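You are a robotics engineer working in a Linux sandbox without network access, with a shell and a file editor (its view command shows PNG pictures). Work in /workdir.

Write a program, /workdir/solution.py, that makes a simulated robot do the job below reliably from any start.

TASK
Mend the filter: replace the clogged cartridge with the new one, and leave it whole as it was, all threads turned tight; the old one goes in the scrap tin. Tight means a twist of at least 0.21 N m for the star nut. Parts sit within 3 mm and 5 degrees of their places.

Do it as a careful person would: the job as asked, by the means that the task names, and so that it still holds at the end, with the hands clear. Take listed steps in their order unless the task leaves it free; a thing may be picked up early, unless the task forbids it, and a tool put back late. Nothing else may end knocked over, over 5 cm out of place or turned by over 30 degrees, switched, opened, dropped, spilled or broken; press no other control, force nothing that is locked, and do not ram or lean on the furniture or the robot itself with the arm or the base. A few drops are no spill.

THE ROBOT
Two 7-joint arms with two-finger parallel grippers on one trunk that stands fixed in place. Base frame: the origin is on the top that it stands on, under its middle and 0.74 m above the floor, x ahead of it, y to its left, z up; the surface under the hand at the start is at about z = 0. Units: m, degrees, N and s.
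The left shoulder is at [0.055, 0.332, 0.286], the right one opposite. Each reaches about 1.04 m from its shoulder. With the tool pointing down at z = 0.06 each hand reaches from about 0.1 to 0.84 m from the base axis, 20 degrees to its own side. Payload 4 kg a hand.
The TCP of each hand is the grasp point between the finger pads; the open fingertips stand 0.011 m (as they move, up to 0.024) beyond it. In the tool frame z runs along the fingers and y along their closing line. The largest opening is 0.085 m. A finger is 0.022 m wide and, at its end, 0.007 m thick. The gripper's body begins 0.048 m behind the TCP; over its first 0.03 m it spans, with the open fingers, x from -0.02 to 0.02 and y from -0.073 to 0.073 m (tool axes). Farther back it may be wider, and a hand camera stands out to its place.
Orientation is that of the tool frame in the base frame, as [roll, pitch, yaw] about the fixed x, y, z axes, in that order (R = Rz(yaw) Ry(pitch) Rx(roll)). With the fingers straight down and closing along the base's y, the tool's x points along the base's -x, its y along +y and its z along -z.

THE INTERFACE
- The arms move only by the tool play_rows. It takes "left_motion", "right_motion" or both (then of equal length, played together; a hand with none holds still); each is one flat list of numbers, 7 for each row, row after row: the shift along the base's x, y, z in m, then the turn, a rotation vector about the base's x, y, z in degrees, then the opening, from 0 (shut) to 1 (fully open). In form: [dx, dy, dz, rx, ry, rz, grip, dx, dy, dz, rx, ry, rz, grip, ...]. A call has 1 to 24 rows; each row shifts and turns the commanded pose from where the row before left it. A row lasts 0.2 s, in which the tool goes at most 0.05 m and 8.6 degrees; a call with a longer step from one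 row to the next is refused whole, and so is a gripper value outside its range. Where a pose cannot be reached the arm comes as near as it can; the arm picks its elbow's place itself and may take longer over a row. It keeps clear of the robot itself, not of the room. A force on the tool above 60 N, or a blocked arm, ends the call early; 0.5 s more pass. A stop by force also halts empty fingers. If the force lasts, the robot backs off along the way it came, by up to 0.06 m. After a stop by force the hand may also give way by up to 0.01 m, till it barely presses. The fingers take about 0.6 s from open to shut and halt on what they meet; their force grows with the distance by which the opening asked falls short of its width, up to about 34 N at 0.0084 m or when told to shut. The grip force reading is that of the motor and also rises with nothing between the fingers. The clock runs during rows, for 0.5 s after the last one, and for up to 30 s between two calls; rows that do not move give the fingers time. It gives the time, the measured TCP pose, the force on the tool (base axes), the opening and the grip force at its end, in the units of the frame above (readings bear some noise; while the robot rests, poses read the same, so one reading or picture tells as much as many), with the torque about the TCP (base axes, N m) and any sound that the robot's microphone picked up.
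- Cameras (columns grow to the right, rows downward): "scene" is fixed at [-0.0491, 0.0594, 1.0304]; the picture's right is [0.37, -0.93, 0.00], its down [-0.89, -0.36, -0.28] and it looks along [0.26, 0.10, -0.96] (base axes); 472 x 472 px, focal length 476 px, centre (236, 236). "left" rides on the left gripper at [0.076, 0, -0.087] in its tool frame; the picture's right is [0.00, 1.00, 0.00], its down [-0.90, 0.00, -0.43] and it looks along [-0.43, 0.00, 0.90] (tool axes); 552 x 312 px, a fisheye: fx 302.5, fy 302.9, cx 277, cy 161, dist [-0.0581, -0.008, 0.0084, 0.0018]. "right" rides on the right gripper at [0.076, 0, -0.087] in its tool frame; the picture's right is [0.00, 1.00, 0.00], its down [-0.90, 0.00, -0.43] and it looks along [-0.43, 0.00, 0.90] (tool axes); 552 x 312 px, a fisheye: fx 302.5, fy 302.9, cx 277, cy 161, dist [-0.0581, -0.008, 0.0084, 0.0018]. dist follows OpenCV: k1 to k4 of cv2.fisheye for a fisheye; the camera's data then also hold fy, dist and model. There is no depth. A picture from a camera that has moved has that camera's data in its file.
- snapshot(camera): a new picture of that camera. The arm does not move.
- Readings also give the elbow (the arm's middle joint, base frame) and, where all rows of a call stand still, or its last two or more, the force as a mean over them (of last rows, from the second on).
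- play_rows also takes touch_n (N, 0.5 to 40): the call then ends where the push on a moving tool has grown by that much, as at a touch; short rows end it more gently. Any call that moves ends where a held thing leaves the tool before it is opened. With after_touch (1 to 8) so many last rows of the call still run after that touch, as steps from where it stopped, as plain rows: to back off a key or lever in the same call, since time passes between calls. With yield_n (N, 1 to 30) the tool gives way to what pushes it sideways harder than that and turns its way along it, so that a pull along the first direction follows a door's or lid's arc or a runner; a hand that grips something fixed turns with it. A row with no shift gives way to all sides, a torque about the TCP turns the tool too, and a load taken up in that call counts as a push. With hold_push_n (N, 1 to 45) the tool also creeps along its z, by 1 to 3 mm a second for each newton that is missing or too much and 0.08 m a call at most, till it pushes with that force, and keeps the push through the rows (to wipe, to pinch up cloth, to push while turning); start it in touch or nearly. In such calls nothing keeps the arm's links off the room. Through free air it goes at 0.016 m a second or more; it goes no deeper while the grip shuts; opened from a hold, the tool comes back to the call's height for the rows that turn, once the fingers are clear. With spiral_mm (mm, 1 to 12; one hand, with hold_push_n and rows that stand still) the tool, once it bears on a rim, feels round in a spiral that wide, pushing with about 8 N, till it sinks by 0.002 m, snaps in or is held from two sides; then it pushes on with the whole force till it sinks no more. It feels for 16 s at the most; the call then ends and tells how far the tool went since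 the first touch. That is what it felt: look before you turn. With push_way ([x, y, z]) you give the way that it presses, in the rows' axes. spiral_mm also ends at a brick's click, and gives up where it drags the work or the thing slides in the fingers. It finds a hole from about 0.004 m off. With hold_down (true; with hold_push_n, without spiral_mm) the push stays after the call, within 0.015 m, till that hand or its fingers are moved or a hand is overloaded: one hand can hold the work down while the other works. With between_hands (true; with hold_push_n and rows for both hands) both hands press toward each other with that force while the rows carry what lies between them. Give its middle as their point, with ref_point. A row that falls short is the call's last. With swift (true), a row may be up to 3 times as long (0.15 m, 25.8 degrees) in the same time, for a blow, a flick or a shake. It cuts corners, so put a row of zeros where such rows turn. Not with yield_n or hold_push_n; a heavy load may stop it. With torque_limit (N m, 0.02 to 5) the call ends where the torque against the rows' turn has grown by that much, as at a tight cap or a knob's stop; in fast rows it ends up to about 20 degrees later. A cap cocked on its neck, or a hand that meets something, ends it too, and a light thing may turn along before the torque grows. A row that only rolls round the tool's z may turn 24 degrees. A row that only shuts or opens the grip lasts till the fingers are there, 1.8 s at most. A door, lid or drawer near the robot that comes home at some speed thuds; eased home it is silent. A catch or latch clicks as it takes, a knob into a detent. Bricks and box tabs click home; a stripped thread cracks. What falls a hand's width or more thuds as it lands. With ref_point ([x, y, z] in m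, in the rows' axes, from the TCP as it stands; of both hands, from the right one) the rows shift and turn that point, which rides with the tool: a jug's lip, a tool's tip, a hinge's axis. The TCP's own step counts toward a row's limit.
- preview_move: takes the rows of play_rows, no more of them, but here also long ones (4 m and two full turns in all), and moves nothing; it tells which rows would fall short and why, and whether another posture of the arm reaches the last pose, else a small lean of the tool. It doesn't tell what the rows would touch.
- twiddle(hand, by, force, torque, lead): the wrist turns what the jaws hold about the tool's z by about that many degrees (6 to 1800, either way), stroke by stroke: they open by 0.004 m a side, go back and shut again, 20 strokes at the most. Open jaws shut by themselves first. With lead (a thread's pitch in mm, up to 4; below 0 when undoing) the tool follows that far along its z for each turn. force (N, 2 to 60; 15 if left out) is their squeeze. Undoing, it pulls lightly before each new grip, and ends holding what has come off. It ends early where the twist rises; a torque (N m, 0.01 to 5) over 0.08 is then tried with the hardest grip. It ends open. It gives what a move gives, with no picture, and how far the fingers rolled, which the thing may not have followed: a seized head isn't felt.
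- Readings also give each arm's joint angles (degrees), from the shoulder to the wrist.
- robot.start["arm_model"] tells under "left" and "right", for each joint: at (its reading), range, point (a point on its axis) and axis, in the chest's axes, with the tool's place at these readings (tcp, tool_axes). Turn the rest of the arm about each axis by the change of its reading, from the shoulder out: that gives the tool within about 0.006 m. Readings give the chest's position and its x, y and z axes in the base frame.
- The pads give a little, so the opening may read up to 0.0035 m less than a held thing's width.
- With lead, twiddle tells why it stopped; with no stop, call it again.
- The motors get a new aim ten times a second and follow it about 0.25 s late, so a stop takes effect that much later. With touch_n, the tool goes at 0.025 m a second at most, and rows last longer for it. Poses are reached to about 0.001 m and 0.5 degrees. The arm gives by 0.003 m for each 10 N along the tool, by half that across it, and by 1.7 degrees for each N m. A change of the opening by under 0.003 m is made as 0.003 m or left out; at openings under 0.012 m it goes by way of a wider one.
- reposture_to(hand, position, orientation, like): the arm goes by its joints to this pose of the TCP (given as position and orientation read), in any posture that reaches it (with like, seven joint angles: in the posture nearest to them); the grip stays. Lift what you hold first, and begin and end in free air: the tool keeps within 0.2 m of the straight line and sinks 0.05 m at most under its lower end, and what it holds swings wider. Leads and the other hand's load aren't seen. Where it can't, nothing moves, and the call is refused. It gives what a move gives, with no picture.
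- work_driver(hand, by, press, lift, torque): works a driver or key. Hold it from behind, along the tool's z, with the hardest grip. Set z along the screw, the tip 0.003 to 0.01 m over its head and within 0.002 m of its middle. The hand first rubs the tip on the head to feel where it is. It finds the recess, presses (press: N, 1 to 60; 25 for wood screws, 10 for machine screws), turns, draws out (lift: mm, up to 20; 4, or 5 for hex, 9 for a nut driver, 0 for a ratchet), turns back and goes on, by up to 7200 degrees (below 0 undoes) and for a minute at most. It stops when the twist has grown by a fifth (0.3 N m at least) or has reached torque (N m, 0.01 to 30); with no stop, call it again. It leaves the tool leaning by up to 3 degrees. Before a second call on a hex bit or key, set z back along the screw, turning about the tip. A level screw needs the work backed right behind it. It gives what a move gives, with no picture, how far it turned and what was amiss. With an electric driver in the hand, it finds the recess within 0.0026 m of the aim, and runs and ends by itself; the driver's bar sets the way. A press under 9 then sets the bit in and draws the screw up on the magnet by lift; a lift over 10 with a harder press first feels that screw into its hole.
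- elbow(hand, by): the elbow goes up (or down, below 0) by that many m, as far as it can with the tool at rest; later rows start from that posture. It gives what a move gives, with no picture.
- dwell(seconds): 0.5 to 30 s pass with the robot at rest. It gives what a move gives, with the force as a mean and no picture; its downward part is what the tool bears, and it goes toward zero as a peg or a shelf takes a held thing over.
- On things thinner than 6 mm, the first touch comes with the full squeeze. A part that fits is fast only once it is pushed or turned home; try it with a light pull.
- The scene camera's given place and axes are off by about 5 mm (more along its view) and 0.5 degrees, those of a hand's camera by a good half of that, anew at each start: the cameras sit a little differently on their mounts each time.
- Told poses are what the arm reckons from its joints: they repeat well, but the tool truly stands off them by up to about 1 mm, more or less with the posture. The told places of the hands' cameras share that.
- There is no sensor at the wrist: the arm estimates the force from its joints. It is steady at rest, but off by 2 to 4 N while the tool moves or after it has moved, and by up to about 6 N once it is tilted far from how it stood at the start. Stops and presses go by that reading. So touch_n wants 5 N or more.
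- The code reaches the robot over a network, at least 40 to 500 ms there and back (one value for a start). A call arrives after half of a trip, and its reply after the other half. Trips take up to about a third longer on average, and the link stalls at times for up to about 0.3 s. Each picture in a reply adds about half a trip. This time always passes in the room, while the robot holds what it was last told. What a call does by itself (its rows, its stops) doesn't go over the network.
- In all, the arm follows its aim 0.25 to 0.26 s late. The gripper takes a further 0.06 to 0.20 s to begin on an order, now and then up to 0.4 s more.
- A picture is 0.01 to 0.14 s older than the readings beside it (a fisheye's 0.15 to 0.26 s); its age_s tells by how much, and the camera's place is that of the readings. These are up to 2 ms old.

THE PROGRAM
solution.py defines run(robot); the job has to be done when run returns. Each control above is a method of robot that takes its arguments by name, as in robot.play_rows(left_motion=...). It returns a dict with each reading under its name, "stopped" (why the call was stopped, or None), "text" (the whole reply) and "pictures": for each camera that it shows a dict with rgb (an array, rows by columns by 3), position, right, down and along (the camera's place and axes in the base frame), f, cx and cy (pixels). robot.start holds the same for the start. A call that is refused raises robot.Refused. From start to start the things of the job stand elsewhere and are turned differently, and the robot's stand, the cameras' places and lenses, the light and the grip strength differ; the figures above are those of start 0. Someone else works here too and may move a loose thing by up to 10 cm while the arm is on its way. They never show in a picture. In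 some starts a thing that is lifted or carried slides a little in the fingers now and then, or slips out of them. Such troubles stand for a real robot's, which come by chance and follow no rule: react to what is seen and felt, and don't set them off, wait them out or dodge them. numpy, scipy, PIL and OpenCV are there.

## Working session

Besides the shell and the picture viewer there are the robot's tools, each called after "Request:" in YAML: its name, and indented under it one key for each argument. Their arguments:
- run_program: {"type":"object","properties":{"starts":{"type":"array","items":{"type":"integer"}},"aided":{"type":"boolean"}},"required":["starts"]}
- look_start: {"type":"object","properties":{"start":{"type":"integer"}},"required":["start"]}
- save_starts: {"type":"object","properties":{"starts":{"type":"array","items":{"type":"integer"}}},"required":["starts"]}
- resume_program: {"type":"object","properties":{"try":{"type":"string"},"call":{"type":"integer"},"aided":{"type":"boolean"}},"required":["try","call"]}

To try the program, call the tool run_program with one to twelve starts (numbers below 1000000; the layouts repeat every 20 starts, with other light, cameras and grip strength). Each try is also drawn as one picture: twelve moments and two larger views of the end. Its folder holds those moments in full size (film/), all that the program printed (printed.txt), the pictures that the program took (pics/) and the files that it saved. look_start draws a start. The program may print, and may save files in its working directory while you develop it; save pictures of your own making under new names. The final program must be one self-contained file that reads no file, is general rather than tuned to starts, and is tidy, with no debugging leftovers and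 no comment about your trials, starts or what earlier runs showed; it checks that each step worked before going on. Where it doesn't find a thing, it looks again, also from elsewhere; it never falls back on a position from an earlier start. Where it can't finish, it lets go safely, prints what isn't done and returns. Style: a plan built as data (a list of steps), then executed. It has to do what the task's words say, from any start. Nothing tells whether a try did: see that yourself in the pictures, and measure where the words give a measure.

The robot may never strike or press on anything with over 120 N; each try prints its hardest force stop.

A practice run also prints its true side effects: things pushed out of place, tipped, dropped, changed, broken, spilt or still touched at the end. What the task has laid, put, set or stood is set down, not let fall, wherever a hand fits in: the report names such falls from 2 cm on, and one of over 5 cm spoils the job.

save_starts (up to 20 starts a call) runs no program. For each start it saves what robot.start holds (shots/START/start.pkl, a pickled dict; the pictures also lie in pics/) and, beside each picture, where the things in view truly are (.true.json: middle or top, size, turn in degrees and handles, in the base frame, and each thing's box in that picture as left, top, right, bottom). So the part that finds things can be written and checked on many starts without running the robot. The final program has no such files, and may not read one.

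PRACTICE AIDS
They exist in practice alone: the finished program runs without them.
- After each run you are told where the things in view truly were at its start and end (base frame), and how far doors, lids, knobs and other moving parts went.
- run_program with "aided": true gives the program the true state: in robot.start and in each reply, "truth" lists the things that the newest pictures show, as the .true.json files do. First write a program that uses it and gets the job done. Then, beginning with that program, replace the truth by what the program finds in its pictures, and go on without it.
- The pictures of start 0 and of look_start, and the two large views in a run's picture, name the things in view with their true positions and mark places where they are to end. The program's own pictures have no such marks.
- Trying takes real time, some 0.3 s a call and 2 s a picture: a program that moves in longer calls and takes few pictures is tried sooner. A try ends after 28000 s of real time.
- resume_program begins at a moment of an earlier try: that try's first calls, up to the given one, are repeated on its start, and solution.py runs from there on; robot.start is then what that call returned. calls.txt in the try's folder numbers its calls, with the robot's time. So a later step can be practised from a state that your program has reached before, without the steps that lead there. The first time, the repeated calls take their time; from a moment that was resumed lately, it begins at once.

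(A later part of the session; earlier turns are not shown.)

```bash
cd /workdir; cat dev/p1_vision.py
```

```text
"""Mends the filter: takes it apart, scraps the clogged cartridge, fits the new one and closes it tight.

Things are found by fitting their outlines to the pictures of the hands' cameras. Job.plan lists the steps;
run works through them and has another go at a step that raises Trouble.
"""
import contextlib
import itertools
from dataclasses import dataclass, replace

import cv2
import numpy as np
from scipy.optimize import least_squares
from scipy.spatial import cKDTree
from scipy.spatial.transform import Rotation

X, Y, Z = np.eye(3)


def about(axis, degrees):
    """Rotation matrix (or a stack of them) about an axis."""
    return Rotation.from_rotvec(np.multiply.outer(degrees, axis), degrees=True).as_matrix()


def unit(vectors):
    return vectors / (np.linalg.norm(vectors, axis=-1, keepdims=True) + 1e-12)


def wrap(degrees, period=360.0):
    return (degrees + period / 2) % period - period / 2


@dataclass
class Pose:
    """Place and axes of a frame; a part's frame lies in the middle of its foot."""
    p: np.ndarray
    R: np.ndarray

    @staticmethod
    def upright(xy, z, yaw=0.0):
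        return Pose(np.array([xy[0], xy[1], z], float), about(Z, yaw))

    @property
    def xy(self):
        return self.p[:2]

    @property
    def yaw(self):
        x, y, _ = self.R.T
        ahead = np.cross(y, Z) if abs(y[2]) < 0.9 else x
        return float(np.degrees(np.arctan2(ahead[1], ahead[0])))

    @property
    def tilt(self):
        return float(np.degrees(np.arccos(np.clip(self.R[2, 2], -1, 1))))

    def point(self, local):
        return np.asarray(local, float) @ self.R.T + self.p

    def inverse(self):
        return Pose(-self.R.T @ self.p, self.R.T)

    def __matmul__(self, other):
        return Pose(self.point(other.p), self.R @ other.R)


# ---------------------------------------------------------------- shapes

UP, SIDE, UNDER = 90, 0, -90   # which way a face looks, as the elevation of its normal


def outline(points, out, faces):
    """Rows of point, tangent and the normals of the one or two faces that meet there."""
    normals = [np.cos(angle) * out + np.sin(angle) * Z for angle in np.radians([faces[0], faces[-1]])]
    return np.hstack([points, np.cross(Z, out), *normals])


def circle(radius, z, faces=(UP,), x=0.0, n=36):
    out = about(Z, np.arange(n) * 360 / n) @ X
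    return outline(radius * out + [x, 0, z], out, faces)


def rectangle(length, width, z, faces=(UP,), spacing=0.007):
    sides = [(half * out + s * span * np.cross(Z, out) + z * Z, out)
             for axis, half, span in ((X, length / 2, width), (Y, width / 2, length)) for out in (axis, -axis)
             for s in np.linspace(-0.42, 0.42, round(span / spacing))]
    return outline(*map(np.array, zip(*sides)), faces)


def flank(radius, low, high, n):
    """Rows of signed radius and height along both sides of a cylinder, whose outline moves with the eye."""
    return np.array(list(itertools.product((-radius, radius), np.linspace(low, high, n))))


def patch(colour, *outlines):
    return colour, np.vstack(outlines)


class Shape:
    """What a thing looks like: its outlines, and patches of points with the colour that they show."""

    def __init__(self, height, outlines, patches, flanks=np.empty((0, 2))):
        self.middle = height / 2 * Z
        self.edges, self.patches, self.flanks = np.vstack(outlines), patches, flanks
        self.oblong = not len(flanks)

    def flank_points(self, eyes, spread=1.0):
        """For each eye, the points of the flanks as it sees them, or points that much farther from the axis."""
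        radii, heights = self.flanks.T
        return unit(np.cross(Z, eyes))[:, None] * spread * radii[:, None] + np.outer(heights, Z)


def tube_shape(colour, height, radius, bore, cap):
    ends = [circle(r, z, faces, n=n) for z, end in ((height, UP), (0, UNDER))
            for r, faces, n in ((radius, (end, SIDE), 36), (bore, (end,), 24))]
    seams = [circle(radius, z, (SIDE,), n=18) for z in (cap, height - cap)]
    paint = [circle((radius + bore) / 2, z, (end,), n=8) for z, end in ((height, UP), (0, UNDER))]
    paint += [circle(radius, share * height, (SIDE,), n=6) for share in (0.2, 0.5, 0.8)]
    return Shape(height, ends + seams, [patch(colour, *paint)], flank(radius, 0.003, height - 0.003, 16))


ROD = 0.058   # from the filter's middle to each of its threaded rods
NUT_SHAPE = Shape(0.018, [circle(0.014, 0.0178, (UP, SIDE)), circle(0.004, 0.018, n=18),
                          circle(0.0139, 0.006, (SIDE, UNDER)), circle(0.0088, 0.0, (-45, UNDER), n=24),
                          circle(0.004, 0.0, (UNDER,), n=18)],
                  [patch("black", circle(0.009, 0.012, (UP, UNDER), n=8), circle(0.009, 0.012, (SIDE,), n=6))],
                  np.vstack([flank(0.0142, 0.008, 0.016, 4), flank(0.0088, 0.001, 0.003, 2)]))
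PLATE = [rectangle(0.143, 0.061, 0.0165), circle(0.0118, 0.0356, n=24)]
UNDERSIDE = [rectangle(0.143, 0.061, 0.0055, (UNDER,)), circle(0.0223, 0.0, (UNDER,))]
HOLES = [circle(0.0052, z, (face,), x, 14) for z, face in ((0.017, UP), (0.005, UNDER)) for x in (-ROD, ROD)]
PLATE_PAINT = patch("blue", rectangle(0.08, 0.048, 0.017, spacing=0.025),
                    rectangle(0.08, 0.054, 0.005, (UNDER,), spacing=0.025))
HEAD_SHAPE = Shape(0.037, PLATE + UNDERSIDE + HOLES, [PLATE_PAINT])
CLOSED_SHAPE = Shape(0.037, PLATE + [circle(r, 0.035, x=x, n=18) for x in (-ROD, ROD) for r in (0.004, 0.014)],
                     [PLATE_PAINT, patch("black", *[circle(0.009, 0.035, x=x, n=4) for x in (-ROD, ROD)])])
SLEEVE_SHAPE = tube_shape("grey", 0.11, 0.0292, 0.0248, 0.014)
NEW_SHAPE, OLD_SHAPE = (tube_shape(colour, 0.097, 0.0196, 0.0076, 0.016) for colour in ("white", "purple"))
TIN_SHAPE = Shape(0.04, [rectangle(0.1565, 0.1265, 0.04)],
                  [patch("grey", rectangle(0.14, 0.11, 0.04, spacing=0.04)),
                   patch("wood", rectangle(0.2, 0.17, 0.02, spacing=0.05))])


# ---------------------------------------------------------------- pictures

SEEN = 0.55        # least score of a fit that counts as the thing itself, wherever one picture shows it
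CONFIRMED = 0.48   # the same where the thing is expected, or where several pictures agree


def ramp(value, zero, one):
    return np.clip((value - zero) / (one - zero), 0, 1)


class View:
    """A picture of a hand's fisheye camera; mount corrects the camera's told place and axes."""

    def __init__(self, picture, mount):
        u, _, vt = np.linalg.svd(np.column_stack([picture[k] for k in ("right", "down", "along")]))
        self.told = Pose(np.array(picture["position"], float), u @ vt)
        self.focal = np.array([picture["f"], picture["fy"]])
        self.centre = np.array([picture["cx"], picture["cy"]]) - 0.5
        self.dist = np.array(picture["dist"], float)
        self.remount(mount)
        log = np.log(np.asarray(picture["rgb"], np.float32) + 8)
        red, green, blue = cv2.split(log)
        self.tones = cv2.merge([(red + green + blue) / 3, red - blue, green - (red + blue) / 2])
        self.size = np.array(log.shape[1::-1])
        self.colours = self._colours()
        self.edges = {blur: self._edges(blur) for blur in (0.8, 2.0)}

    def remount(self, mount):
        self.camera = self.told @ Pose(mount[:3], Rotation.from_rotvec(mount[3:]).as_matrix())

    def project(self, points):
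        q = (points - self.camera.p) @ self.camera.R
        r = np.hypot(q[..., 0], q[..., 1]) + 1e-12
        angle = np.arctan2(r, q[..., 2])
        a2, k = np.minimum(angle, 1.3) ** 2, self.dist
        bent = angle * (1 + a2 * (k[0] + a2 * (k[1] + a2 * (k[2] + a2 * k[3]))))
        return q[..., :2] * (bent / r)[..., None] * self.focal + self.centre

    def inside(self, pixels):
        return ((pixels > 1) & (pixels < self.size - 2)).all(-1)

    @staticmethod
    def sample(image, pixels):
        pixels = pixels.astype(np.float32)
        return cv2.remap(image, pixels[..., 0], pixels[..., 1], cv2.INTER_LINEAR)

    def _colours(self):
        """How well each pixel fits each colour, judged against the bench's wood in the same picture."""
        tones = cv2.GaussianBlur(self.tones, (0, 0), 0.9)
        pixels = self.project(np.mgrid[0.1:0.6:0.008, -0.55:0.5:0.008, 0:1][..., 0].transpose(1, 2, 0))
        bench = self.sample(tones, pixels)[self.inside(pixels)]
        warm = bench[bench[:, 1] > np.percentile(bench[:, 1], 90) - 0.16]
        light, warmth, green = cv2.split(tones - np.median(warm, 0).astype(np.float32))
        grey = ramp(warmth, -0.1, -0.22) * ramp(warmth, -0.9, -0.65) * ramp(green, -0.2, -0.12)
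        return {"wood": ramp(abs(warmth), 0.22, 0.14) * ramp(abs(green), 0.1, 0.06) * ramp(light, -1.2, -0.9),
                "blue": ramp(warmth, -0.55, -0.8),
                "purple": ramp(green, -0.12, -0.2),
                "grey": grey,
                "white": grey * ramp(light, 0.0, 0.3),
                "black": grey * ramp(light, 0.45, 0.15)}

    def _edges(self, blur):
        """Edge strength from 0 to 1 as a vector at twice the angle of the edge's normal."""
        tones = cv2.GaussianBlur(self.tones * np.float32([1, 0.5, 1]), (0, 0), blur)
        gx, gy = (cv2.Scharr(tones, -1, *order, scale=1 / 32) for order in ((1, 0), (0, 1)))
        doubled = np.dstack([(gx * gx - gy * gy).sum(2), 2 * (gx * gy).sum(2)])
        strength = np.sqrt(np.linalg.norm(doubled, axis=2, keepdims=True)) + 1e-6
        return doubled / (strength * (strength + 0.08 / blur))

    def eyes(self, places, axes):
        """The camera's place in the frame of each pose."""
        return np.einsum("ni,nij->nj", self.camera.p - places, axes)

    @staticmethod
    def facing(rows, eyes):
        """For each eye and each row of an outline, the cosine under which the better of its faces is seen."""
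        heights = [eyes @ normals.T - (normals * rows[:, :3]).sum(1) for normals in (rows[:, 6:9], rows[:, 9:])]
        return np.maximum(*heights) / np.linalg.norm(eyes - rows[:, :3].mean(0), axis=1, keepdims=True)

    def colour_score(self, shape, places, axes):
        """For each pose, how well the colours fit, from 0 to 1; up to twice that where they end at the flanks."""
        def tint(colour, local):
            return self.sample(self.colours[colour], self.project(local @ axes.transpose(0, 2, 1) + places[:, None]))

        eyes, scores = self.eyes(places, axes), []
        for colour, rows in shape.patches:
            shown = ramp(self.facing(rows, eyes), 0.3, 0.9)
            scores.append((tint(colour, rows[:, :3]) * shown).sum(1) / (shown.sum(1) + 1e-6))
        spill = 1 if shape.oblong else tint(shape.patches[0][0], shape.flank_points(eyes, 1.4)[:, ::3]).mean(1)
        return np.min(scores, 0) * (2 - spill)

    def edge_score(self, shape, places, axes, blur):
        """For each pose, how well the picture's edges run along those of the shape's outlines that show."""
        eyes, heights = self.eyes(places, axes), shape.flanks[:, 1]
        aside = np.linalg.norm(eyes[:, :2], axis=1, keepdims=True)
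        local = np.hstack([np.tile(shape.edges[:, :3], (len(eyes), 1, 1)), shape.flank_points(eyes)])
        tangents = np.vstack([shape.edges[:, 3:6], np.tile(Z, (len(heights), 1))])
        shown = np.hstack([ramp(self.facing(shape.edges, eyes), 0, 0.15),
                           aside / np.hypot(aside, eyes[:, 2:] - heights)])
        points = local @ axes.transpose(0, 2, 1) + places[:, None]
        pixels = self.project(points)
        run = self.project(points + 1e-4 * tangents @ axes.transpose(0, 2, 1)) - pixels
        du, dv = run[..., 0], run[..., 1]
        edges = self.sample(self.edges[blur], pixels)
        agree = (edges[..., 0] * (dv * dv - du * du) - edges[..., 1] * 2 * du * dv) / (du * du + dv * dv + 1e-12)
        return (agree * shown).sum(1) / (shown.sum(1) + 1e-6)


def fit(views, shape, pose, freedoms, pivot=None):
    """Best pose and its score by a shrinking grid search.

    A freedom is ("shift" or "turn", axis in the base frame, reach, first step); turns go about the pivot,
    a point of the part, or else about its middle.
    """
    pivot = shape.middle if pivot is None else pivot
    for level in range(5):
        grids = [step * np.arange(-round(reach / step), round(reach / step) + 1) if level == 0
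                 else step * 0.5 ** level * np.arange(-2, 3) for _, _, reach, step in freedoms]
        values = np.array(list(itertools.product(*grids)))
        centres, axes = np.tile(pose.point(pivot), (len(values), 1)), np.tile(pose.R, (len(values), 1, 1))
        for (kind, axis, _, _), value in zip(freedoms, values.T):
            if kind == "shift":
                centres += np.outer(value, axis)
            else:
                axes = about(axis, value) @ axes
        places = centres - axes @ pivot
        scores = np.mean([view.edge_score(shape, places, axes, 2.0 if level < 1 else 0.8)
                          + 0.2 * view.colour_score(shape, places, axes) for view in views], 0)
        best = int(np.argmax(scores))
        pose = Pose(places[best], axes[best])
    return pose, float(scores[best])


def best_of(found):
    return max(found, key=lambda match: match[1], default=(None, 0.0))


def flat(reach, step=0.0015, swing=0):
    """The freedoms of a thing on a level top."""
    return [("shift", X, reach, step), ("shift", Y, reach, step)] + [("turn", Z, swing, swing / 2)] * bool(swing)


def search(view, shape, rests, low, high, possible=None):
    """Where between two corners the picture may show the shape, with scores.

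    rests are its poses at the origin; possible tells which places of its middle are worth a look.
    """
    middle = rests[0].point(shape.middle)
    step = (5 if shape.oblong else 2.3) * max(view.camera.p[2] - 2 * middle[2] + rests[0].p[2], 0.1) / view.focal[0]
    grid = np.mgrid[low[0]:high[0]:step, low[1]:high[1]:step, 0:1].reshape(3, -1).T
    grid = grid[view.inside(view.project(grid + middle))]
    if possible:
        grid = grid[possible(grid + middle)]
    rough = []
    for rest, first in itertools.product(rests, range(0, len(grid), 8000)):
        places = grid[first:first + 8000] + rest.p
        axes = np.tile(rest.R, (len(places), 1, 1))
        colour = view.colour_score(shape, places, axes)
        keep = np.flatnonzero(colour > 0.35)
        if len(keep):
            scores = view.edge_score(shape, places[keep], axes[keep], 2.0) + 0.3 * colour[keep]
            rough += [(scores[i], Pose(places[keep[i]], rest.R)) for i in np.argsort(-scores)[:40]]
    seeds = []
    for _, pose in sorted(rough, key=lambda entry: -entry[0]):
        if len(seeds) < 6 and all(np.linalg.norm(pose.point(shape.middle) - seed.point(shape.middle)) > 0.02
                                  for seed in seeds):
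            seeds.append(pose)
    return [fit([view], shape, seed, flat(2 * step, step / 2, 180 / len(rests) * (len(rests) > 1)))
            for seed in seeds]


def solve_mount(views, head):
    """The camera's mounting error and the head's pose that make all views of the closed filter agree."""
    marks = np.array([[x, y, 0.017] for x in (-0.07, 0.07) for y in (-0.03, 0.03)]
                     + [[x, 0, 0.035] for x in (-ROD, 0, ROD)])
    mount = np.zeros(6)

    def misfit(guess):
        points = Pose.upright(guess[6:8], head.p[2], guess[8]).point(marks)
        for view in views:
            view.remount(guess[:6])
        return np.concatenate([guess[:3] / 0.004, guess[3:6] / 0.006]
                              + [(view.project(points) - pixels).ravel() / 1.5 for view, pixels in zip(views, seen)])

    for reach in (0.018, 0.004):
        fits = []
        for view in views:
            view.remount(mount)
            fits.append(fit([view], CLOSED_SHAPE, head,
                            flat(reach, 0.002) + [("shift", Z, 0.004, 0.004), ("turn", Z, 1.5, 1.5)]))
        seen = [view.project(pose.point(marks)) for view, (pose, _) in zip(views, fits)]
        best = least_squares(misfit, [*mount, *head.xy, head.yaw], x_scale=[0.001] * 8 + [1], loss="soft_l1").x
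        mount, head = best[:6], Pose.upright(best[6:8], head.p[2], best[8])
    return mount, head, float(np.median([score for _, score in fits]))
```

```bash
cd /workdir; cat dev/p2_arm.py
```

```text
# ---------------------------------------------------------------- arms

class Trouble(Exception):
    """A step went wrong in a way that another go at it may mend."""


class OutOfReach(Trouble):
    """The arm did not get to a pose, though nothing touched it."""


DOWN = np.diag([-1.0, 1.0, -1.0])
STROKE = 0.085   # widest opening of the jaws
TIP = 0.024      # how far the shut fingertips stand beyond the TCP
PAD = 0.012      # how far the spot of the pads that grips stands beyond the TCP
CLEARANCE = 0.2  # height at which a load's sole passes over the filter
LANE = 0.35      # x along which loads are carried, since tall things may stand farther back
NEAR, OVER, HIGH = 0.25, 0.31, 0.42    # TCP heights for a close, a plain and a wide view of the bench
STEEP = (-50, 40)                      # the two leans, a quarter turn apart, at which a hand still clears the bench
EYE = np.array([0.076, 0.0, -0.087])   # the hand's camera in the tool frame
UPPER_ARM, FOREARM, HAND = 0.42, 0.3145, 0.309


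def tool_axes(heading, lean=0.0):
    """Fingers down, turned by heading about the vertical, then leant so that the camera's side rises."""
    return about(Z, heading) @ DOWN @ about(Y, lean)


def upright_lean(axes):
    """The lean at which a part that has these axes in the tool frame stands upright."""
    return float(np.degrees(np.arctan2(axes[0, 2], -axes[2, 2])))


def rest_tilts(upright):
    """The tilts in which a part can be set down when it would stand at that lean, the least first."""
    return [tilt for tilt in (0, 90, 180) if STEEP[0] - 10 < upright - np.sign(upright) * tilt < STEEP[1] + 10]


def hand_balls(opening):
    """Middles and radii of balls that cover the fingers, the camera and the wrist, in the tool frame."""
    half = opening / 2
    slices = [(0.011, half + 0.008, 0.02), (0.011, half + 0.014, 0.0), (0.018, half + 0.028, -0.022),
              (0.02, 0.073, -0.048), (0.02, 0.035, -0.048), (0.02, 0.0, -0.048), (0.02, 0.073, -0.08)]
    fingers = [(sx * x, sy * y, z, 0) for x, y, z in slices for sx in (-1, 1) for sy in (-1, 1)]
    camera = [(x, side * y, z, radius) for side in (-1, 1)
              for x, y, z, radius in ((0.076, 0.008, -0.1, 0.023), (0.065, 0.028, -0.162, 0.025))]
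    wrist = [(0, 0, z, 0.043) for z in np.arange(-0.11, -0.35, -0.03)]
    return np.array(fingers + camera + wrist + [(-0.035, 0, -0.104, 0.031)])


class Arm:
    """One arm: keeps the commanded pose, the last readings and what the hand holds."""

    def __init__(self, robot, side):
        self.robot, self.side = robot, side
        self.sign = 1 if side == "left" else -1
        self.shoulder = np.array([0.06, 0.33 * self.sign, 0.286])
        self.mount = np.zeros(6)
        self.stowed = False
        self.load = self.held = None   # the part in the hand, and its pose in the tool frame
        self.reply = robot.start
        self.grip = min(self.width / STROKE, 1.0)
        self.resync()

    @property
    def tool(self):
        turn = Rotation.from_euler("xyz", self.reply[f"{self.side}_orientation"], degrees=True)
        return Pose(np.array(self.reply[f"{self.side}_position"], float), turn.as_matrix())

    @property
    def width(self):
        return self.reply[f"{self.side}_width"]

    @property
    def joints(self):
        return self.reply[f"{self.side}_joint angles"]

    @property
    def cruise(self):
        """The TCP's height for going across; a load goes no higher than it must."""
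        if not self.load or self.load.sticks_out:
            return OVER
        return min(CLEARANCE - self.sole(DOWN)[2], OVER)

    def resync(self):
        self.aim = self.tool
        rough = self.mid_heading(self.aim.p) - self.sign * self.joints[6]
        self.heading = rough + wrap(self.aim.yaw - rough)
        self.lean = upright_lean(self.aim.R.T)

    # ------------------------------------------------------------ reach

    def bearing(self, places):
        way = np.asarray(places)[..., :2] - self.shoulder[:2]
        return np.degrees(np.arctan2(way[..., 1], way[..., 0]))

    def mid_heading(self, places):
        """The heading at which the wrist is in the middle of its roll: the camera looks towards the shoulder."""
        return self.bearing(places) + 180 * self.sign

    def wound(self, heading, places):
        """How far from the middle of its roll the wrist is at a heading."""
        return wrap(heading - self.mid_heading(places))

    def reserve(self, places, axes):
        """The reserve of reach with the elbow up; below 0 where a joint would be at its end."""
        wrist = places - HAND * axes[:, 2]
        way = wrist - self.shoulder
        span = np.linalg.norm(way, axis=-1, keepdims=True)
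        side, ahead = unit(np.cross(Z, way)), way / span
        share = np.clip((UPPER_ARM ** 2 + span ** 2 - FOREARM ** 2) / (2 * UPPER_ARM * span), -1, 1)
        forearm = unit(way - UPPER_ARM * (share * ahead + np.sqrt(1 - share ** 2) * np.cross(ahead, side)))
        hinge = unit(np.cross(forearm, axes[:, 2]))
        twist, bend, roll = np.degrees(np.arccos(np.clip(
            [(hinge * side).sum(-1), forearm @ axes[:, 2], -hinge @ axes[:, 1]], -1, 1)))
        apart = np.linalg.norm(np.array([places, wrist])[..., :2] - self.shoulder[:2] * [1, -1], axis=-1).min(0) > 0.19
        easy = (twist < 100) & (bend > 15) & (bend < 114) & (roll < 156) & apart
        return np.where(easy, np.minimum(span - 0.243, 0.725 - span)[..., 0], -1)

    def reach(self, places, heading, lean):
        """The least reserve on the way to TCP places: upright high above them, leaning there, and down."""
        above = places * [1, 1, 0] + OVER * Z
        way = [(above, 0), (above, lean / 2), (above, lean), (places, lean)]
        return np.min([self.reserve(at, tool_axes(heading, tip)) for at, tip in way], 0)

    # ------------------------------------------------------------ rows

    def look(self):
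        return View(self.robot.snapshot(camera=self.side)["pictures"][self.side], self.mount)

    def call(self, control, **arguments):
        """Runs a control and tells whether it was stopped."""
        try:
            self.reply, self.stowed = control(**arguments), False
        except self.robot.Refused as refusal:
            self.resync()
            raise Trouble(f"the {self.side} arm refused a move: {refusal}") from refusal
        stopped = bool(self.reply["stopped"])
        if stopped:
            self.resync()
        if self.load and abs(self.width - self.load.width) > 0.007:
            part, self.load = self.load, None
            part.pose, part.lost = Pose.upright(self.tool.xy, 0.0, (self.tool @ self.held).yaw), True
            raise Trouble(f"the {part.name} slipped out of the fingers")
        return stopped

    def play(self, rows, **options):
        for first in range(0, len(rows), 24):
            motion = [float(value) for row in rows[first:first + 24] for value in row]
            if self.call(self.robot.play_rows, **{f"{self.side}_motion": motion}, **options):
                return True
        return False

    def still(self, count=1):
        return [[0, 0, 0, 0, 0, 0, self.grip]] * count

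    def jaws(self, opening):
        self.grip = min(opening / STROKE, 1.0)
        return self.still()

    def line(self, place, heading=None, lean=None, step=0.04):
        """Rows that take the commanded pose to a place, turning on the way."""
        heading = self.heading if heading is None else heading
        lean = self.lean if lean is None else lean
        shift = np.asarray(place, float) - self.aim.p
        turn, tip = heading - self.heading, lean - self.lean
        skew = Rotation.from_matrix(self.aim.R @ tool_axes(self.heading, self.lean).T).as_rotvec(degrees=True)
        count = int(max(np.linalg.norm(shift) / step, (np.hypot(turn, tip) + np.linalg.norm(skew)) / 7.0)) + 1
        rows = []
        for share in np.arange(1, count + 1) / count:
            axes = about(skew, 1 - share) @ tool_axes(self.heading + share * turn, self.lean + share * tip)
            rows.append([*shift / count, *Rotation.from_matrix(axes @ self.aim.R.T).as_rotvec(degrees=True),
                         self.grip])
            self.aim = Pose(self.aim.p + shift / count, axes)
        self.heading, self.lean = heading, lean
        return rows

    def rise(self, by, step=0.04):
        return self.line(self.aim.p + by * Z, step=step)

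    def roll(self, by):
        """Rows that only turn the upright tool about its own axis."""
        count = int(abs(by) / 23.5) + 1
        self.heading += by
        self.aim = Pose(self.aim.p, about(Z, by) @ self.aim.R)
        return [[0, 0, 0, 0, 0, by / count, self.grip]] * count

    def go(self, rows):
        """Plays rows that should meet nothing."""
        if self.play(rows + self.still()):
            raise Trouble(f"the {self.side} arm was stopped: {self.reply['stopped']}")

    # ------------------------------------------------------------ moves

    def move(self, place, heading=None, lean=None, step=0.04):
        """Goes to a pose through free air, and makes up for what the arm falls short."""
        heading = self.heading if heading is None else heading
        lean = self.lean if lean is None else lean
        for allowed in (0.002, 0.002, 0.005):
            self.go(self.line(place, heading, lean, step))
            if np.linalg.norm(self.reply[f"{self.side}_contact_force"]) > 15:
                self.resync()
                raise Trouble(f"the {self.side} hand met something on its way")
            miss = self.tool.inverse() @ self.aim
            if np.linalg.norm(miss.p) + 0.05 * Rotation.from_matrix(miss.R).magnitude() < allowed:
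                return
            self.resync()
        raise OutOfReach(f"the {self.side} arm fell short of its aim")

    def lift(self, z=None):
        """Goes straight up to a height, or to the one for going across, and stands the tool upright there."""
        rows, by = [], (z or self.cruise) - self.aim.p[2]
        if by > 0.002:
            rows += self.rise(by, 0.03)
        if abs(self.lean) > 3:
            rows += self.line(self.aim.p, lean=0)
        if rows:
            self.go(rows)

    def travel(self, xy, heading, z=None):
        """Up, then across with the tool upright; a load goes gently and keeps to the lane."""
        self.lift()
        self.untangle()
        corners = [(LANE, y) for x, y in (self.aim.xy, xy) if x > LANE + 0.03]
        detour = self.load and abs(xy[1] - self.aim.p[1]) > 0.03
        for stop in [*corners, xy] if detour else [xy]:
            self.move(np.array([*stop, z or self.cruise]), self.mid_heading(stop) + self.wound(heading, xy), 0,
                      0.022 if self.load else 0.04)
            self.untangle()

    def untangle(self):
        """The arm's first and third joints can wind up against their stops; this gives them their play back."""
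        if max(abs(self.joints[0]), abs(self.joints[2]) - 25) > (165 if self.load else 120):
            place, heading = self.aim.p, self.heading
            like = [-self.sign * self.bearing(place), 15, 0, 90, 0, 75, -self.sign * self.wound(heading, place)]
            self.lift(OVER + 0.05)
            with contextlib.suppress(self.robot.Refused):
                self.reply = self.robot.reposture_to(
                    hand=self.side, position=self.reply[f"{self.side}_position"],
                    orientation=self.reply[f"{self.side}_orientation"], like=[float(angle) for angle in like])
            self.resync()
            self.move(place, self.heading + wrap(heading - self.heading), 0)

    def centre(self, xy, point=(0, 0, 0)):
        """Corrects the aim until a point that rides with the tool stands over xy."""
        for _ in range(3):
            miss = np.append(xy - self.tool.point(point)[:2], 0)
            if np.linalg.norm(miss) < 0.0005:
                return
            self.go(self.line(self.aim.p + 0.8 * miss))

    def lower(self, z, force=8):
        """Down to a height or to the first touch; gives the height reached."""
        self.play(self.line([*self.aim.xy, z], step=0.005), touch_n=force)
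        return self.tool.p[2]

    def stow(self):
        if not self.stowed:
            xy = (0.27, 0.46 * self.sign)
            self.travel(xy, self.mid_heading(xy), HIGH)
            self.stowed = True

    # ------------------------------------------------------------ the load

    def lean_for(self, tilt):
        upright = upright_lean(self.held.R)
        return float(np.clip(upright - np.sign(upright) * tilt, STEEP[0] - 2, STEEP[1] + 5))

    def sole(self, axes):
        """From the TCP of a tool with these axes to the spot that the load would rest on."""
        return axes @ self.held.point(self.load.shape.middle) - self.load.depth(axes @ self.held.R) * Z

    def check_hold(self):
        """Measures how the load sits between the fingers; it may have slid or tipped about their pads."""
        view, shape, tool = self.look(), self.load.shape, self.tool
        x, y, _ = tool.R.T
        top = 2 * shape.middle
        near = fit([view], shape, tool @ self.held, [("shift", x, 0.004, 0.001), ("shift", y, 0.002, 0.001)])
        slide = [("shift", x, 0.021, 0.0015), ("shift", unit(near[0].point(top) - view.camera.p), 0.02, 0.004)]
        slid = fit([view], shape, near[0], slide)
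        tipped = fit([view], shape, near[0], slide + [("turn", y, 21, 3)], top)
        pose, score = best_of([near, (slid[0], slid[1] - 0.04), (tipped[0], tipped[1] - 0.09)])
        if score > CONFIRMED:
            self.held = tool.inverse() @ pose
        return view

    def hover(self, spot, z, tilt=0):
        """Brings the load, in that tilt, down over a spot to a height, and makes up for a slide on the way."""
        for _ in range(3):
            lean = self.lean_for(tilt)
            axes = tool_axes(self.heading, lean)
            place = np.array([*spot[:2], z]) - self.sole(axes)
            self.go(self.line([*place[:2], max(place[2], self.aim.p[2])], lean=lean))
            self.move(place, step=0.025)
            self.check_hold()
            if np.linalg.norm(place + self.sole(axes) - [*spot[:2], z]) < 0.002 and abs(self.lean_for(tilt) - lean) < 2:
                return

    def land(self, z):
        """Lowers the load towards a height; gives by how much it stays above it."""
        sole = self.sole(self.tool.R)[2]
        return self.lower(self.aim.p[2] - (self.tool.p[2] + sole - z) - 0.005) + sole - z

    def feel_in(self):
        """Feels round for the hole under the load and presses it in lightly."""
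        self.play(self.still(2), hold_push_n=8, spiral_mm=5, push_way=[0, 0, -1])
        self.resync()

    def let_go(self):
        part, self.load = self.load, None
        part.pose = self.tool @ self.held
        self.go(self.jaws(part.width + 0.012) + self.jaws(part.opening))
```

```bash
cd /workdir; sed -n 1,380p dev/p3_job.py
```

```text
# ---------------------------------------------------------------- things

def block(length, width, height):
    """Points that fill a box."""
    spans = [np.linspace(low, high, int((high - low) / 0.009) + 2)
             for low, high in ((-length / 2, length / 2), (-width / 2, width / 2), (0, height))]
    return np.array(list(itertools.product(*spans)))


def post(radius, height):
    """Points that fill an upright cylinder."""
    points = block(2 * radius, 2 * radius, height)
    points[:, :2] *= radius / np.maximum(np.linalg.norm(points[:, :2], axis=1, keepdims=True), radius)
    return points


def walls(length, width, height):
    return np.vstack([rectangle(length, width, z, spacing=0.01)[:, :3] for z in np.arange(height, -0.01, -0.02)])


@dataclass(eq=False)
class Thing:
    """Something loose, with what is known of where it is. Heights are those of its foot."""
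    name: str
    shape: Shape
    hull: np.ndarray
    tilts: tuple = (0,)       # in which it can come to rest
    two_ended: bool = False   # it is the same either way up
    width: float = 0.0        # between the jaws
    opening: float = 0.0      # of the jaws as they come down round it
    hold: float = 0.0         # of the TCP above its foot
    seat: float = 0.0         # in the filter
    thread: float = 0.0       # how far it is screwed down to its seat
    entry: float = 0.0        # where it first meets the filter on its way down
    along: float = 0.0        # of its seat from the filter's middle
    fitted: bool = False
    lost: bool = False        # it has to be looked for before it is taken
    pose: Pose = None

    @property
    def middle(self):
        return self.pose.point(self.shape.middle)

    @property
    def floor(self):
        return self.middle[2] - self.depth(self.pose.R)

    @property
    def overturned(self):
        """Whether it is a plate that lies on its back or its side, and has to be rolled over."""
        return self.shape.oblong and self.pose.tilt > 70

    @property
    def has_heading(self):
        """Whether it matters how it is turned about the vertical."""
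        return self.shape.oblong or 20 < self.pose.tilt < 160

    @property
    def sticks_out(self):
        """Whether it lies so that its far end is out of the picture of a hand that takes it."""
        return self.pose.tilt > 20 and not self.thread

    def depth(self, axes):
        """How far it reaches below its middle when it has these axes."""
        return -((self.hull - self.shape.middle) @ axes[2]).min()

    def rests(self, tilt, floor=0.0):
        """Its poses in a tilt on a floor, turned all ways, with its middle over the origin."""
        turns = [0.0]
        if self.shape.oblong or tilt % 180:
            turns = np.arange(0, 360 if tilt % 180 and not self.two_ended else 180, 30.0 if self.thread else 10.0)
        return [Pose((floor + self.depth(axes)) * Z - axes @ self.shape.middle, axes)
                for axes in about(Z, turns) @ about(X if self.shape.oblong else Y, tilt)]

    def turned_round(self):
        axes = about(Z, 180) @ self.pose.R
        return replace(self, pose=Pose(self.middle - axes @ self.shape.middle, axes))

    def grasp_place(self, heading, lean):
        """Where the TCP stands for the pads to meet it at the same spot whatever the lean, clear of its floor."""
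        axes = tool_axes(heading, lean)
        place = self.pose.point((self.hold - PAD) * Z) - PAD * axes[:, 2]
        tips = place[2] + TIP * axes[2, 2] - 0.011 * abs(axes[2, 0])
        return place + max(self.floor + 0.002 - tips, 0) * Z


def star_nut(side, along):
    return Thing(f"{side} star nut", NUT_SHAPE, np.vstack([post(0.015, 0.012) + 0.006 * Z, post(0.009, 0.006)]),
                 tilts=(0, 45, 90, 180), width=0.0295, opening=0.05, hold=0.028,
                 seat=0.154, thread=0.007, entry=0.168, along=along, fitted=True)


def cartridge(name, shape, fitted):
    return Thing(name, shape, post(0.02, 0.097), tilts=(0, 90), two_ended=True, width=0.0395, opening=0.07,
                 hold=0.102, seat=0.038, entry=0.051, fitted=fitted)


PITCH = 0.00125    # of the rods' thread
SWEEP = 300        # degrees that the wrist turns a nut in one stroke
ADVANCE = PITCH * SWEEP / 360
CLEAR = 0.043      # opening at which the jaws turn freely round a nut
SNUG = 0.3         # N m
TIN_FLOOR = 0.004
CELL = 0.008       # of the map of the bench
WITNESSES = 2      # how many views it takes to bear something out
BENCH = np.array([[0.05, -0.54], [0.58, 0.54]])   # corners of the stretch in which things are looked for
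STATIONS = np.array([[0.18, -0.5], [0.5, 0.5]])   # and of that which they are looked at from
BASE_HULL = np.vstack([block(0.15, 0.076, 0.032), block(0.19, 0.022, 0.007)]
                      + [points + side * x * X for side in (-1, 1)
                         for points, x in ((post(0.004, 0.168), ROD), (block(0.01, 0.14, 0.022), 0.035))])
HEAD_HULL = np.vstack([post(0.0225, 0.005), block(0.144, 0.062, 0.012) + 0.005 * Z, post(0.012, 0.037)])
TRUNK_HULL = walls(0.2, 0.1, 0.5)

# How the jaws roll the head over, from each of its tilts on: sideways shift, height of the TCP and opening.
# One pad tips it off its back, a pinch stands it on its side, and the pad lays it down.
ROLL_OVER = {180: [(0.0, 0.023, STROKE), (0.012, 0.023, STROKE), (0.03, 0.04, STROKE)],
             136: [(0.022, 0.057, STROKE), (0.022, 0.057, 0.0), (0.022, 0.074, 0.0), (0.022, 0.074, STROKE)],
             90: [(0.012, 0.061, STROKE), (0.08, 0.061, STROKE), (0.08, 0.1, STROKE)]}

HEADINGS = np.arange(0, 360, 30.0)
SURVEY = [("left", (0.33, 0.28), 270), ("left", (0.24, 0.14), 0),
          ("right", (0.33, -0.28), -270), ("right", (0.24, -0.14), 0)]
SECOND_LOOKS = [("right", (0.4, -0.15), 180), ("right", (0.33, -0.05), -90), ("right", (0.33, -0.25), 90),
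                ("left", (0.4, 0.15), 180), ("left", (0.33, 0.05), 90), ("left", (0.33, 0.25), 90)]


# ---------------------------------------------------------------- the job

class Job:
    def __init__(self, robot):
        self.robot = robot
        self.arms = {side: Arm(robot, side) for side in ("right", "left")}
        self.nuts = [star_nut("right", -ROD), star_nut("left", ROD)]
        self.head = Thing("head", HEAD_SHAPE, HEAD_HULL, tilts=(0, *ROLL_OVER), width=0.062, opening=STROKE,
                          hold=0.026, seat=0.137, entry=0.164, fitted=True)
        self.sleeve = Thing("sleeve", SLEEVE_SHAPE, post(0.029, 0.11), tilts=(0, 90), two_ended=True, width=0.058,
                            opening=STROKE, hold=0.108, seat=0.032, entry=0.135, fitted=True)
        self.old = cartridge("clogged cartridge", OLD_SHAPE, True)
        self.new = cartridge("new cartridge", NEW_SHAPE, False)
        self.tin = Thing("scrap tin", TIN_SHAPE, walls(0.16, 0.13, 0.04))
        self.things = [*self.nuts, self.head, self.sleeve, self.old, self.new, self.tin]
        self.filter = None     # frame of the filter's base, x along its rods
        self.views = []        # (arm, view) of the survey
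        self.tried = []        # grasps chosen since the last one that held
        self.bad_spots = []    # where setting a part down met something
        self.cells = np.mgrid[0:100, 0:160, 0:1][..., 0].transpose(1, 2, 0) * CELL + [0.0, -0.64, 0.0]
        self.wood = np.zeros(self.cells.shape[:2], int)   # how many views showed bare bench in each cell

    def use(self, side):
        """The arm of that side, with the other one out of its way."""
        for arm in self.arms.values():
            if arm.side != side:
                arm.stow()
        return self.arms[side]

    def handiest(self, place):
        return max(self.arms.values(), key=lambda arm: min(arm.reach(place, arm.mid_heading(place), 0), 0.05)
                   - 0.02 * np.linalg.norm(place - arm.shoulder))

    def seat_of(self, part, above=0.0):
        return self.filter @ Pose.upright((part.along, 0), part.seat + above)

    # ------------------------------------------------------------ finding

    def look_from(self, side, xy, heading, z=HIGH):
        arm = self.use(side)
        arm.travel(xy, heading, max(z, OVER))
        if z < OVER and not arm.load:
            arm.move(np.array([*xy, z]))
        return arm.look()

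    def look_round(self, stations):
        """The views from those of the stations that an arm gets to."""
        views = []
        for station in stations:
            with contextlib.suppress(OutOfReach):
                views.append(self.look_from(*station))
        return views

    def find_filter(self):
        self.views, self.wood[:], found = [], 0, []
        for station in SURVEY + SECOND_LOOKS:
            view = self.look_from(*station)
            self.views.append((self.arms[station[0]], view))
            self.note_wood(view)
            found += search(view, CLOSED_SHAPE, self.head.rests(0, self.head.seat), *BENCH)
            pose, score = best_of(found)
            if len(self.views) >= len(SURVEY) and score > SEEN:
                self.filter = Pose.upright(pose.xy, 0.0, 90 + wrap(pose.yaw - 90, 180))
                return
        raise Trouble("the filter is nowhere to be seen")

    def calibrate(self, side):
        """Finds how the hand's camera really sits, and the filter's exact place, from all round the filter."""
        arm, views = self.use(side), []
        for turn, along, z in ((0, 0, 0.3), (0, -ROD, 0.225), (90, 0, 0.225), (180, ROD, 0.225), (270, 0, 0.225),
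                               (180, 0, 0.3)):
            place = self.filter.point((along, 0, z))
            arm.move(place, arm.mid_heading(place) + arm.wound(arm.sign * turn, place), 0)
            views.append(arm.look())
            self.note_wood(views[-1])
        mount, head, score = solve_mount(views, self.seat_of(self.head))
        if score < SEEN:
            self.find_filter()
            raise Trouble("the close views do not show the filter")
        arm.mount, self.filter = mount, Pose.upright(head.xy, 0.0, head.yaw)
        for part in self.things:
            if part.fitted:
                part.pose = self.seat_of(part)

    def find_loose_things(self):
        for arm, view in self.views:
            view.remount(arm.mount)
        for thing in (self.tin, self.new):
            pose, score = best_of([match for _, view in self.views for match in self.matches(thing, view, *BENCH)])
            if score > SEEN:
                thing.pose = pose
            else:
                self.hunt(thing)
        for frame, hull in [(self.filter, BASE_HULL)] + [(t.pose, t.hull) for t in (self.tin, self.new)]:
            local = frame.inverse().point(self.cells)[..., :2]
            self.wood[(abs(local) < abs(hull[:, :2]).max(0) + 0.02).all(-1)] = WITNESSES

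    def rivals(self, thing):
        """Points on what could hide a thing or pass for it: a nut only for a nut, the tin's floor for the sleeve."""
        points = self.solids(*[thing] if thing.thread else [thing, *self.nuts])
        if thing is self.sleeve:
            points = np.vstack([points, self.tin.pose.point(block(0.16, 0.13, 0.04))])
        return cKDTree(points)

    def in_plain_view(self, thing, pose, eye):
        """Whether no other thing stands where this one would, or between it and the eye."""
        middle = pose.point(thing.shape.middle)
        sightline = np.linspace(middle + thing.depth(-pose.R) * Z, eye, 80)
        return self.rivals(thing).query([middle, *sightline])[0].min() > 0.008

    def matches(self, thing, view, low, high, tilt=0, floor=0.0):
        """Where the picture shows a thing at rest; no drawing and nothing else known may pass for it."""
        def possible(middles):
            free = self.rivals(thing).query(middles, distance_upper_bound=0.01)[0] > 0.008
            cells = np.round((middles - self.cells[0, 0])[:, :2] / CELL).astype(int)
            return free & ((self.wood[tuple(cells.T)] >= WITNESSES) | (thing.pose is None))

        found = search(view, thing.shape, thing.rests(tilt, floor), low, high, possible)
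        return [(pose, score) for pose, score in found if self.in_plain_view(thing, pose, view.camera.p)]

    def sight(self, thing, view):
        """Updates where a thing is, if the picture shows it where it was or on the bench nearby."""
        last, swing = thing.pose, 5 * (thing.has_heading and not thing.fitted)
        found = [fit([view], thing.shape, last, flat(0.006, swing=swing))]
        if not thing.fitted:
            low, high = np.clip([thing.middle[:2] - 0.15, thing.middle[:2] + 0.15], *BENCH)
            tilt = min(thing.tilts, key=lambda rest: abs(rest - last.tilt))
            found += [(pose, score - 0.08) for pose, score in self.matches(thing, view, low, high, tilt)
                      if score - 0.08 > SEEN]
        pose, score = best_of(found)
        if score > CONFIRMED:
            thing.pose = pose
            if thing.shape.oblong and pose.tilt < 20 and abs(wrap(pose.yaw - last.yaw)) > 90:
                thing.pose = thing.turned_round().pose
        return score > CONFIRMED

    def guesses(self, thing, view, low, high):
        """All that may be a thing in a picture, the best first: in any tilt on the bench, or on the filter."""
        regions = [(low, high, 0.0)]
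        if thing.thread and self.head.fitted:
            regions.append((*np.clip([self.filter.xy - 0.075, self.filter.xy + 0.075], low, high), thing.seat))
        found = [match for (*corners, floor), tilt in itertools.product(regions, thing.tilts)
                 for match in self.matches(thing, view, *corners, tilt, floor)]
        if thing.seat and thing.pose is not None:
            found += [fit([view], thing.shape, self.seat_of(thing, above), flat(0.006))
                      for above in (0, thing.thread, thing.entry - thing.seat)]
        return [pose for pose, score in sorted(found, key=lambda match: -match[1]) if score > CONFIRMED]

    def close_stations(self, thing, guess):
        """Stations for slanting views of a guess from all sides, as low as there is room for."""
        middle, stations = guess.point(thing.shape.middle), []
        arm, obstacles = self.handiest(middle), self.obstacles(thing)
        for heading in arm.mid_heading(middle) + np.array([-135, -45, 45, 135]):
            axes = tool_axes(heading)
            for z in (min(middle[2] + 9 * thing.shape.middle[2], NEAR), NEAR, OVER):
                xy = np.clip(middle[:2] + 0.45 * max(z - middle[2], 0) * axes[:2, 0], *STATIONS)
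                place = np.array([*xy, z])
                if self.room(arm, obstacles, place, heading, 0, hand_balls(arm.width)) > 0.02 and (
                        self.on_seat(thing, guess) or self.in_plain_view(thing, guess, place + axes @ EYE)):
                    stations.append((arm.side, xy, heading, z))
                    break
        return stations

    @staticmethod
    def witnesses(thing, guess, views):
        """The views that bear a guess out best, and their mean score."""
        scores = np.array([fit([view], thing.shape, guess, flat(0.006, 0.003))[1] for view in views])
        best = np.argsort(-scores)[:WITNESSES]
        return [views[index] for index in best], scores[best].mean()

    def examine(self, thing, guess, far_views):
        """The pose near a guess on which close views agree best, and its score; the thing may lean on something."""
        middle = guess.point(thing.shape.middle)
        views = self.look_round(self.close_stations(thing, guess))
        views = [view for view in views if view.inside(view.project(middle))]
        views += far_views[:1 if views else WITNESSES]
        seeds = [guess] + [pose for view in views
                           for pose in self.guesses(thing, view, middle[:2] - 0.05, middle[:2] + 0.05)[:6]]
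        pose, score = best_of([fit(views, thing.shape, seed, flat(0.006, 0.002, 8)) for seed in seeds])
        askew = fit(views, thing.shape, pose, flat(0.006, 0.003, 6) + [("shift", Z, 0.012, 0.004),
                                                                      ("turn", pose.R[:, 1], 21, 7)])
        return best_of([(pose, score), (askew[0], askew[1] - 0.05)])

    def on_seat(self, part, pose):
        return bool(part.seat) and pose.tilt < 20 and np.linalg.norm(pose.xy - self.seat_of(part).xy) < 0.01

    def hunt(self, thing):
        """Looks for a thing from one round of stations after another, and examines whatever may be it."""
        rounds, views, guesses, ruled_out = [SURVEY[::-1], SECOND_LOOKS], [], [], []
        if thing.pose is not None:
            place = np.array([*np.clip(thing.middle[:2], *STATIONS), HIGH])
            arm = self.handiest(place)
            rounds.insert(0, [(arm.side, place[:2], heading) for heading in arm.mid_heading(place) + [-120, 0, 120]])
        for stations in rounds:
            for view in self.look_round(stations):
                views.append(view)
                guesses += self.guesses(thing, view, *BENCH)[:6]
            judged = [(guess, *self.witnesses(thing, guess, views)) for guess in guesses]
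            allowed = len(ruled_out) + 2
            for guess, far_views, merit in sorted(judged, key=lambda entry: -entry[2]):
                middle = guess.point(thing.shape.middle)
                if merit < CONFIRMED or len(ruled_out) == allowed:
                    break
                if all(np.linalg.norm(middle - place) > 0.03 for place in ruled_out):
                    pose, score = self.examine(thing, guess, far_views)
                    if score > SEEN:
                        thing.pose, thing.fitted, thing.lost = pose, self.on_seat(thing, pose), False
                        return
                    ruled_out.append(middle)
        raise Trouble(f"the {thing.name} is nowhere to be seen")

    # ------------------------------------------------------------ room to move

    def note_wood(self, view):
        pixels = view.project(self.cells)
        self.wood += (view.sample(view.colours["wood"], pixels) > 0.5) & view.inside(pixels)

    def solids(self, *leave_out):
        return np.vstack([TRUNK_HULL, self.filter.point(BASE_HULL)]
                         + [thing.pose.point(thing.hull) for thing in self.things
                            if thing not in leave_out and thing.pose is not None])

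    def heights(self):
        """Whatever hides the bench is taken to rise steeply; behind the lane, a large thing may also lean back."""
        hidden = cv2.morphologyEx(np.uint8(self.wood < WITNESSES), cv2.MORPH_OPEN, np.ones((3, 3), np.uint8))
        _, labels, stats, _ = cv2.connectedComponentsWithStats(hidden * (self.cells[..., 0] > LANE))
        large = np.uint8((labels > 0) & (stats[labels, cv2.CC_STAT_AREA] > 300))
        behind = np.maximum.accumulate(cv2.dilate(large, np.ones((1, 7), np.uint8)))
        return 2.75 * CELL * np.maximum(cv2.distanceTransform(hidden, cv2.DIST_L2, 5), np.cumsum(behind, 0))

    def obstacles(self, leave_out, floor=0.0):
        """Points on all that rises above a floor, known or not."""
        heights = self.heights()
        lowest = cv2.erode(heights, np.ones((3, 3), np.uint8))
        contours = [self.cells[(heights > z) & (lowest <= z)] + z * Z for z in np.arange(0.01, 0.3, 0.01)]
        points = np.vstack([*contours, self.solids(leave_out)])
        return cKDTree(points[points[:, 2] > floor + 0.003])

    @staticmethod
    def room(arm, obstacles, places, heading, lean, balls):
        """For each place of the TCP, the smaller of its gap to other things and its reserve of reach."""
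        gaps, _ = obstacles.query(places[..., None, :] + balls[:, :3] @ tool_axes(heading, lean).T,
                                  distance_upper_bound=0.1)
        return np.minimum(np.minimum((gaps - balls[:, 3]).min(-1), 1.5 * arm.reach(places, heading, lean)), 0.05)

    @staticmethod
    def can_bring(arm, part, goals, lean):
        return any(arm.reach(goals + part.hold * Z, heading, lean).max() > 0.012 for heading in HEADINGS)

    def rolling_path(self, arm, part, heading):
        """The TCP places and openings that roll the head over; none where the hand or the head lacks room."""
        way, obstacles = tool_axes(heading)[:, 1], self.obstacles(part)
```

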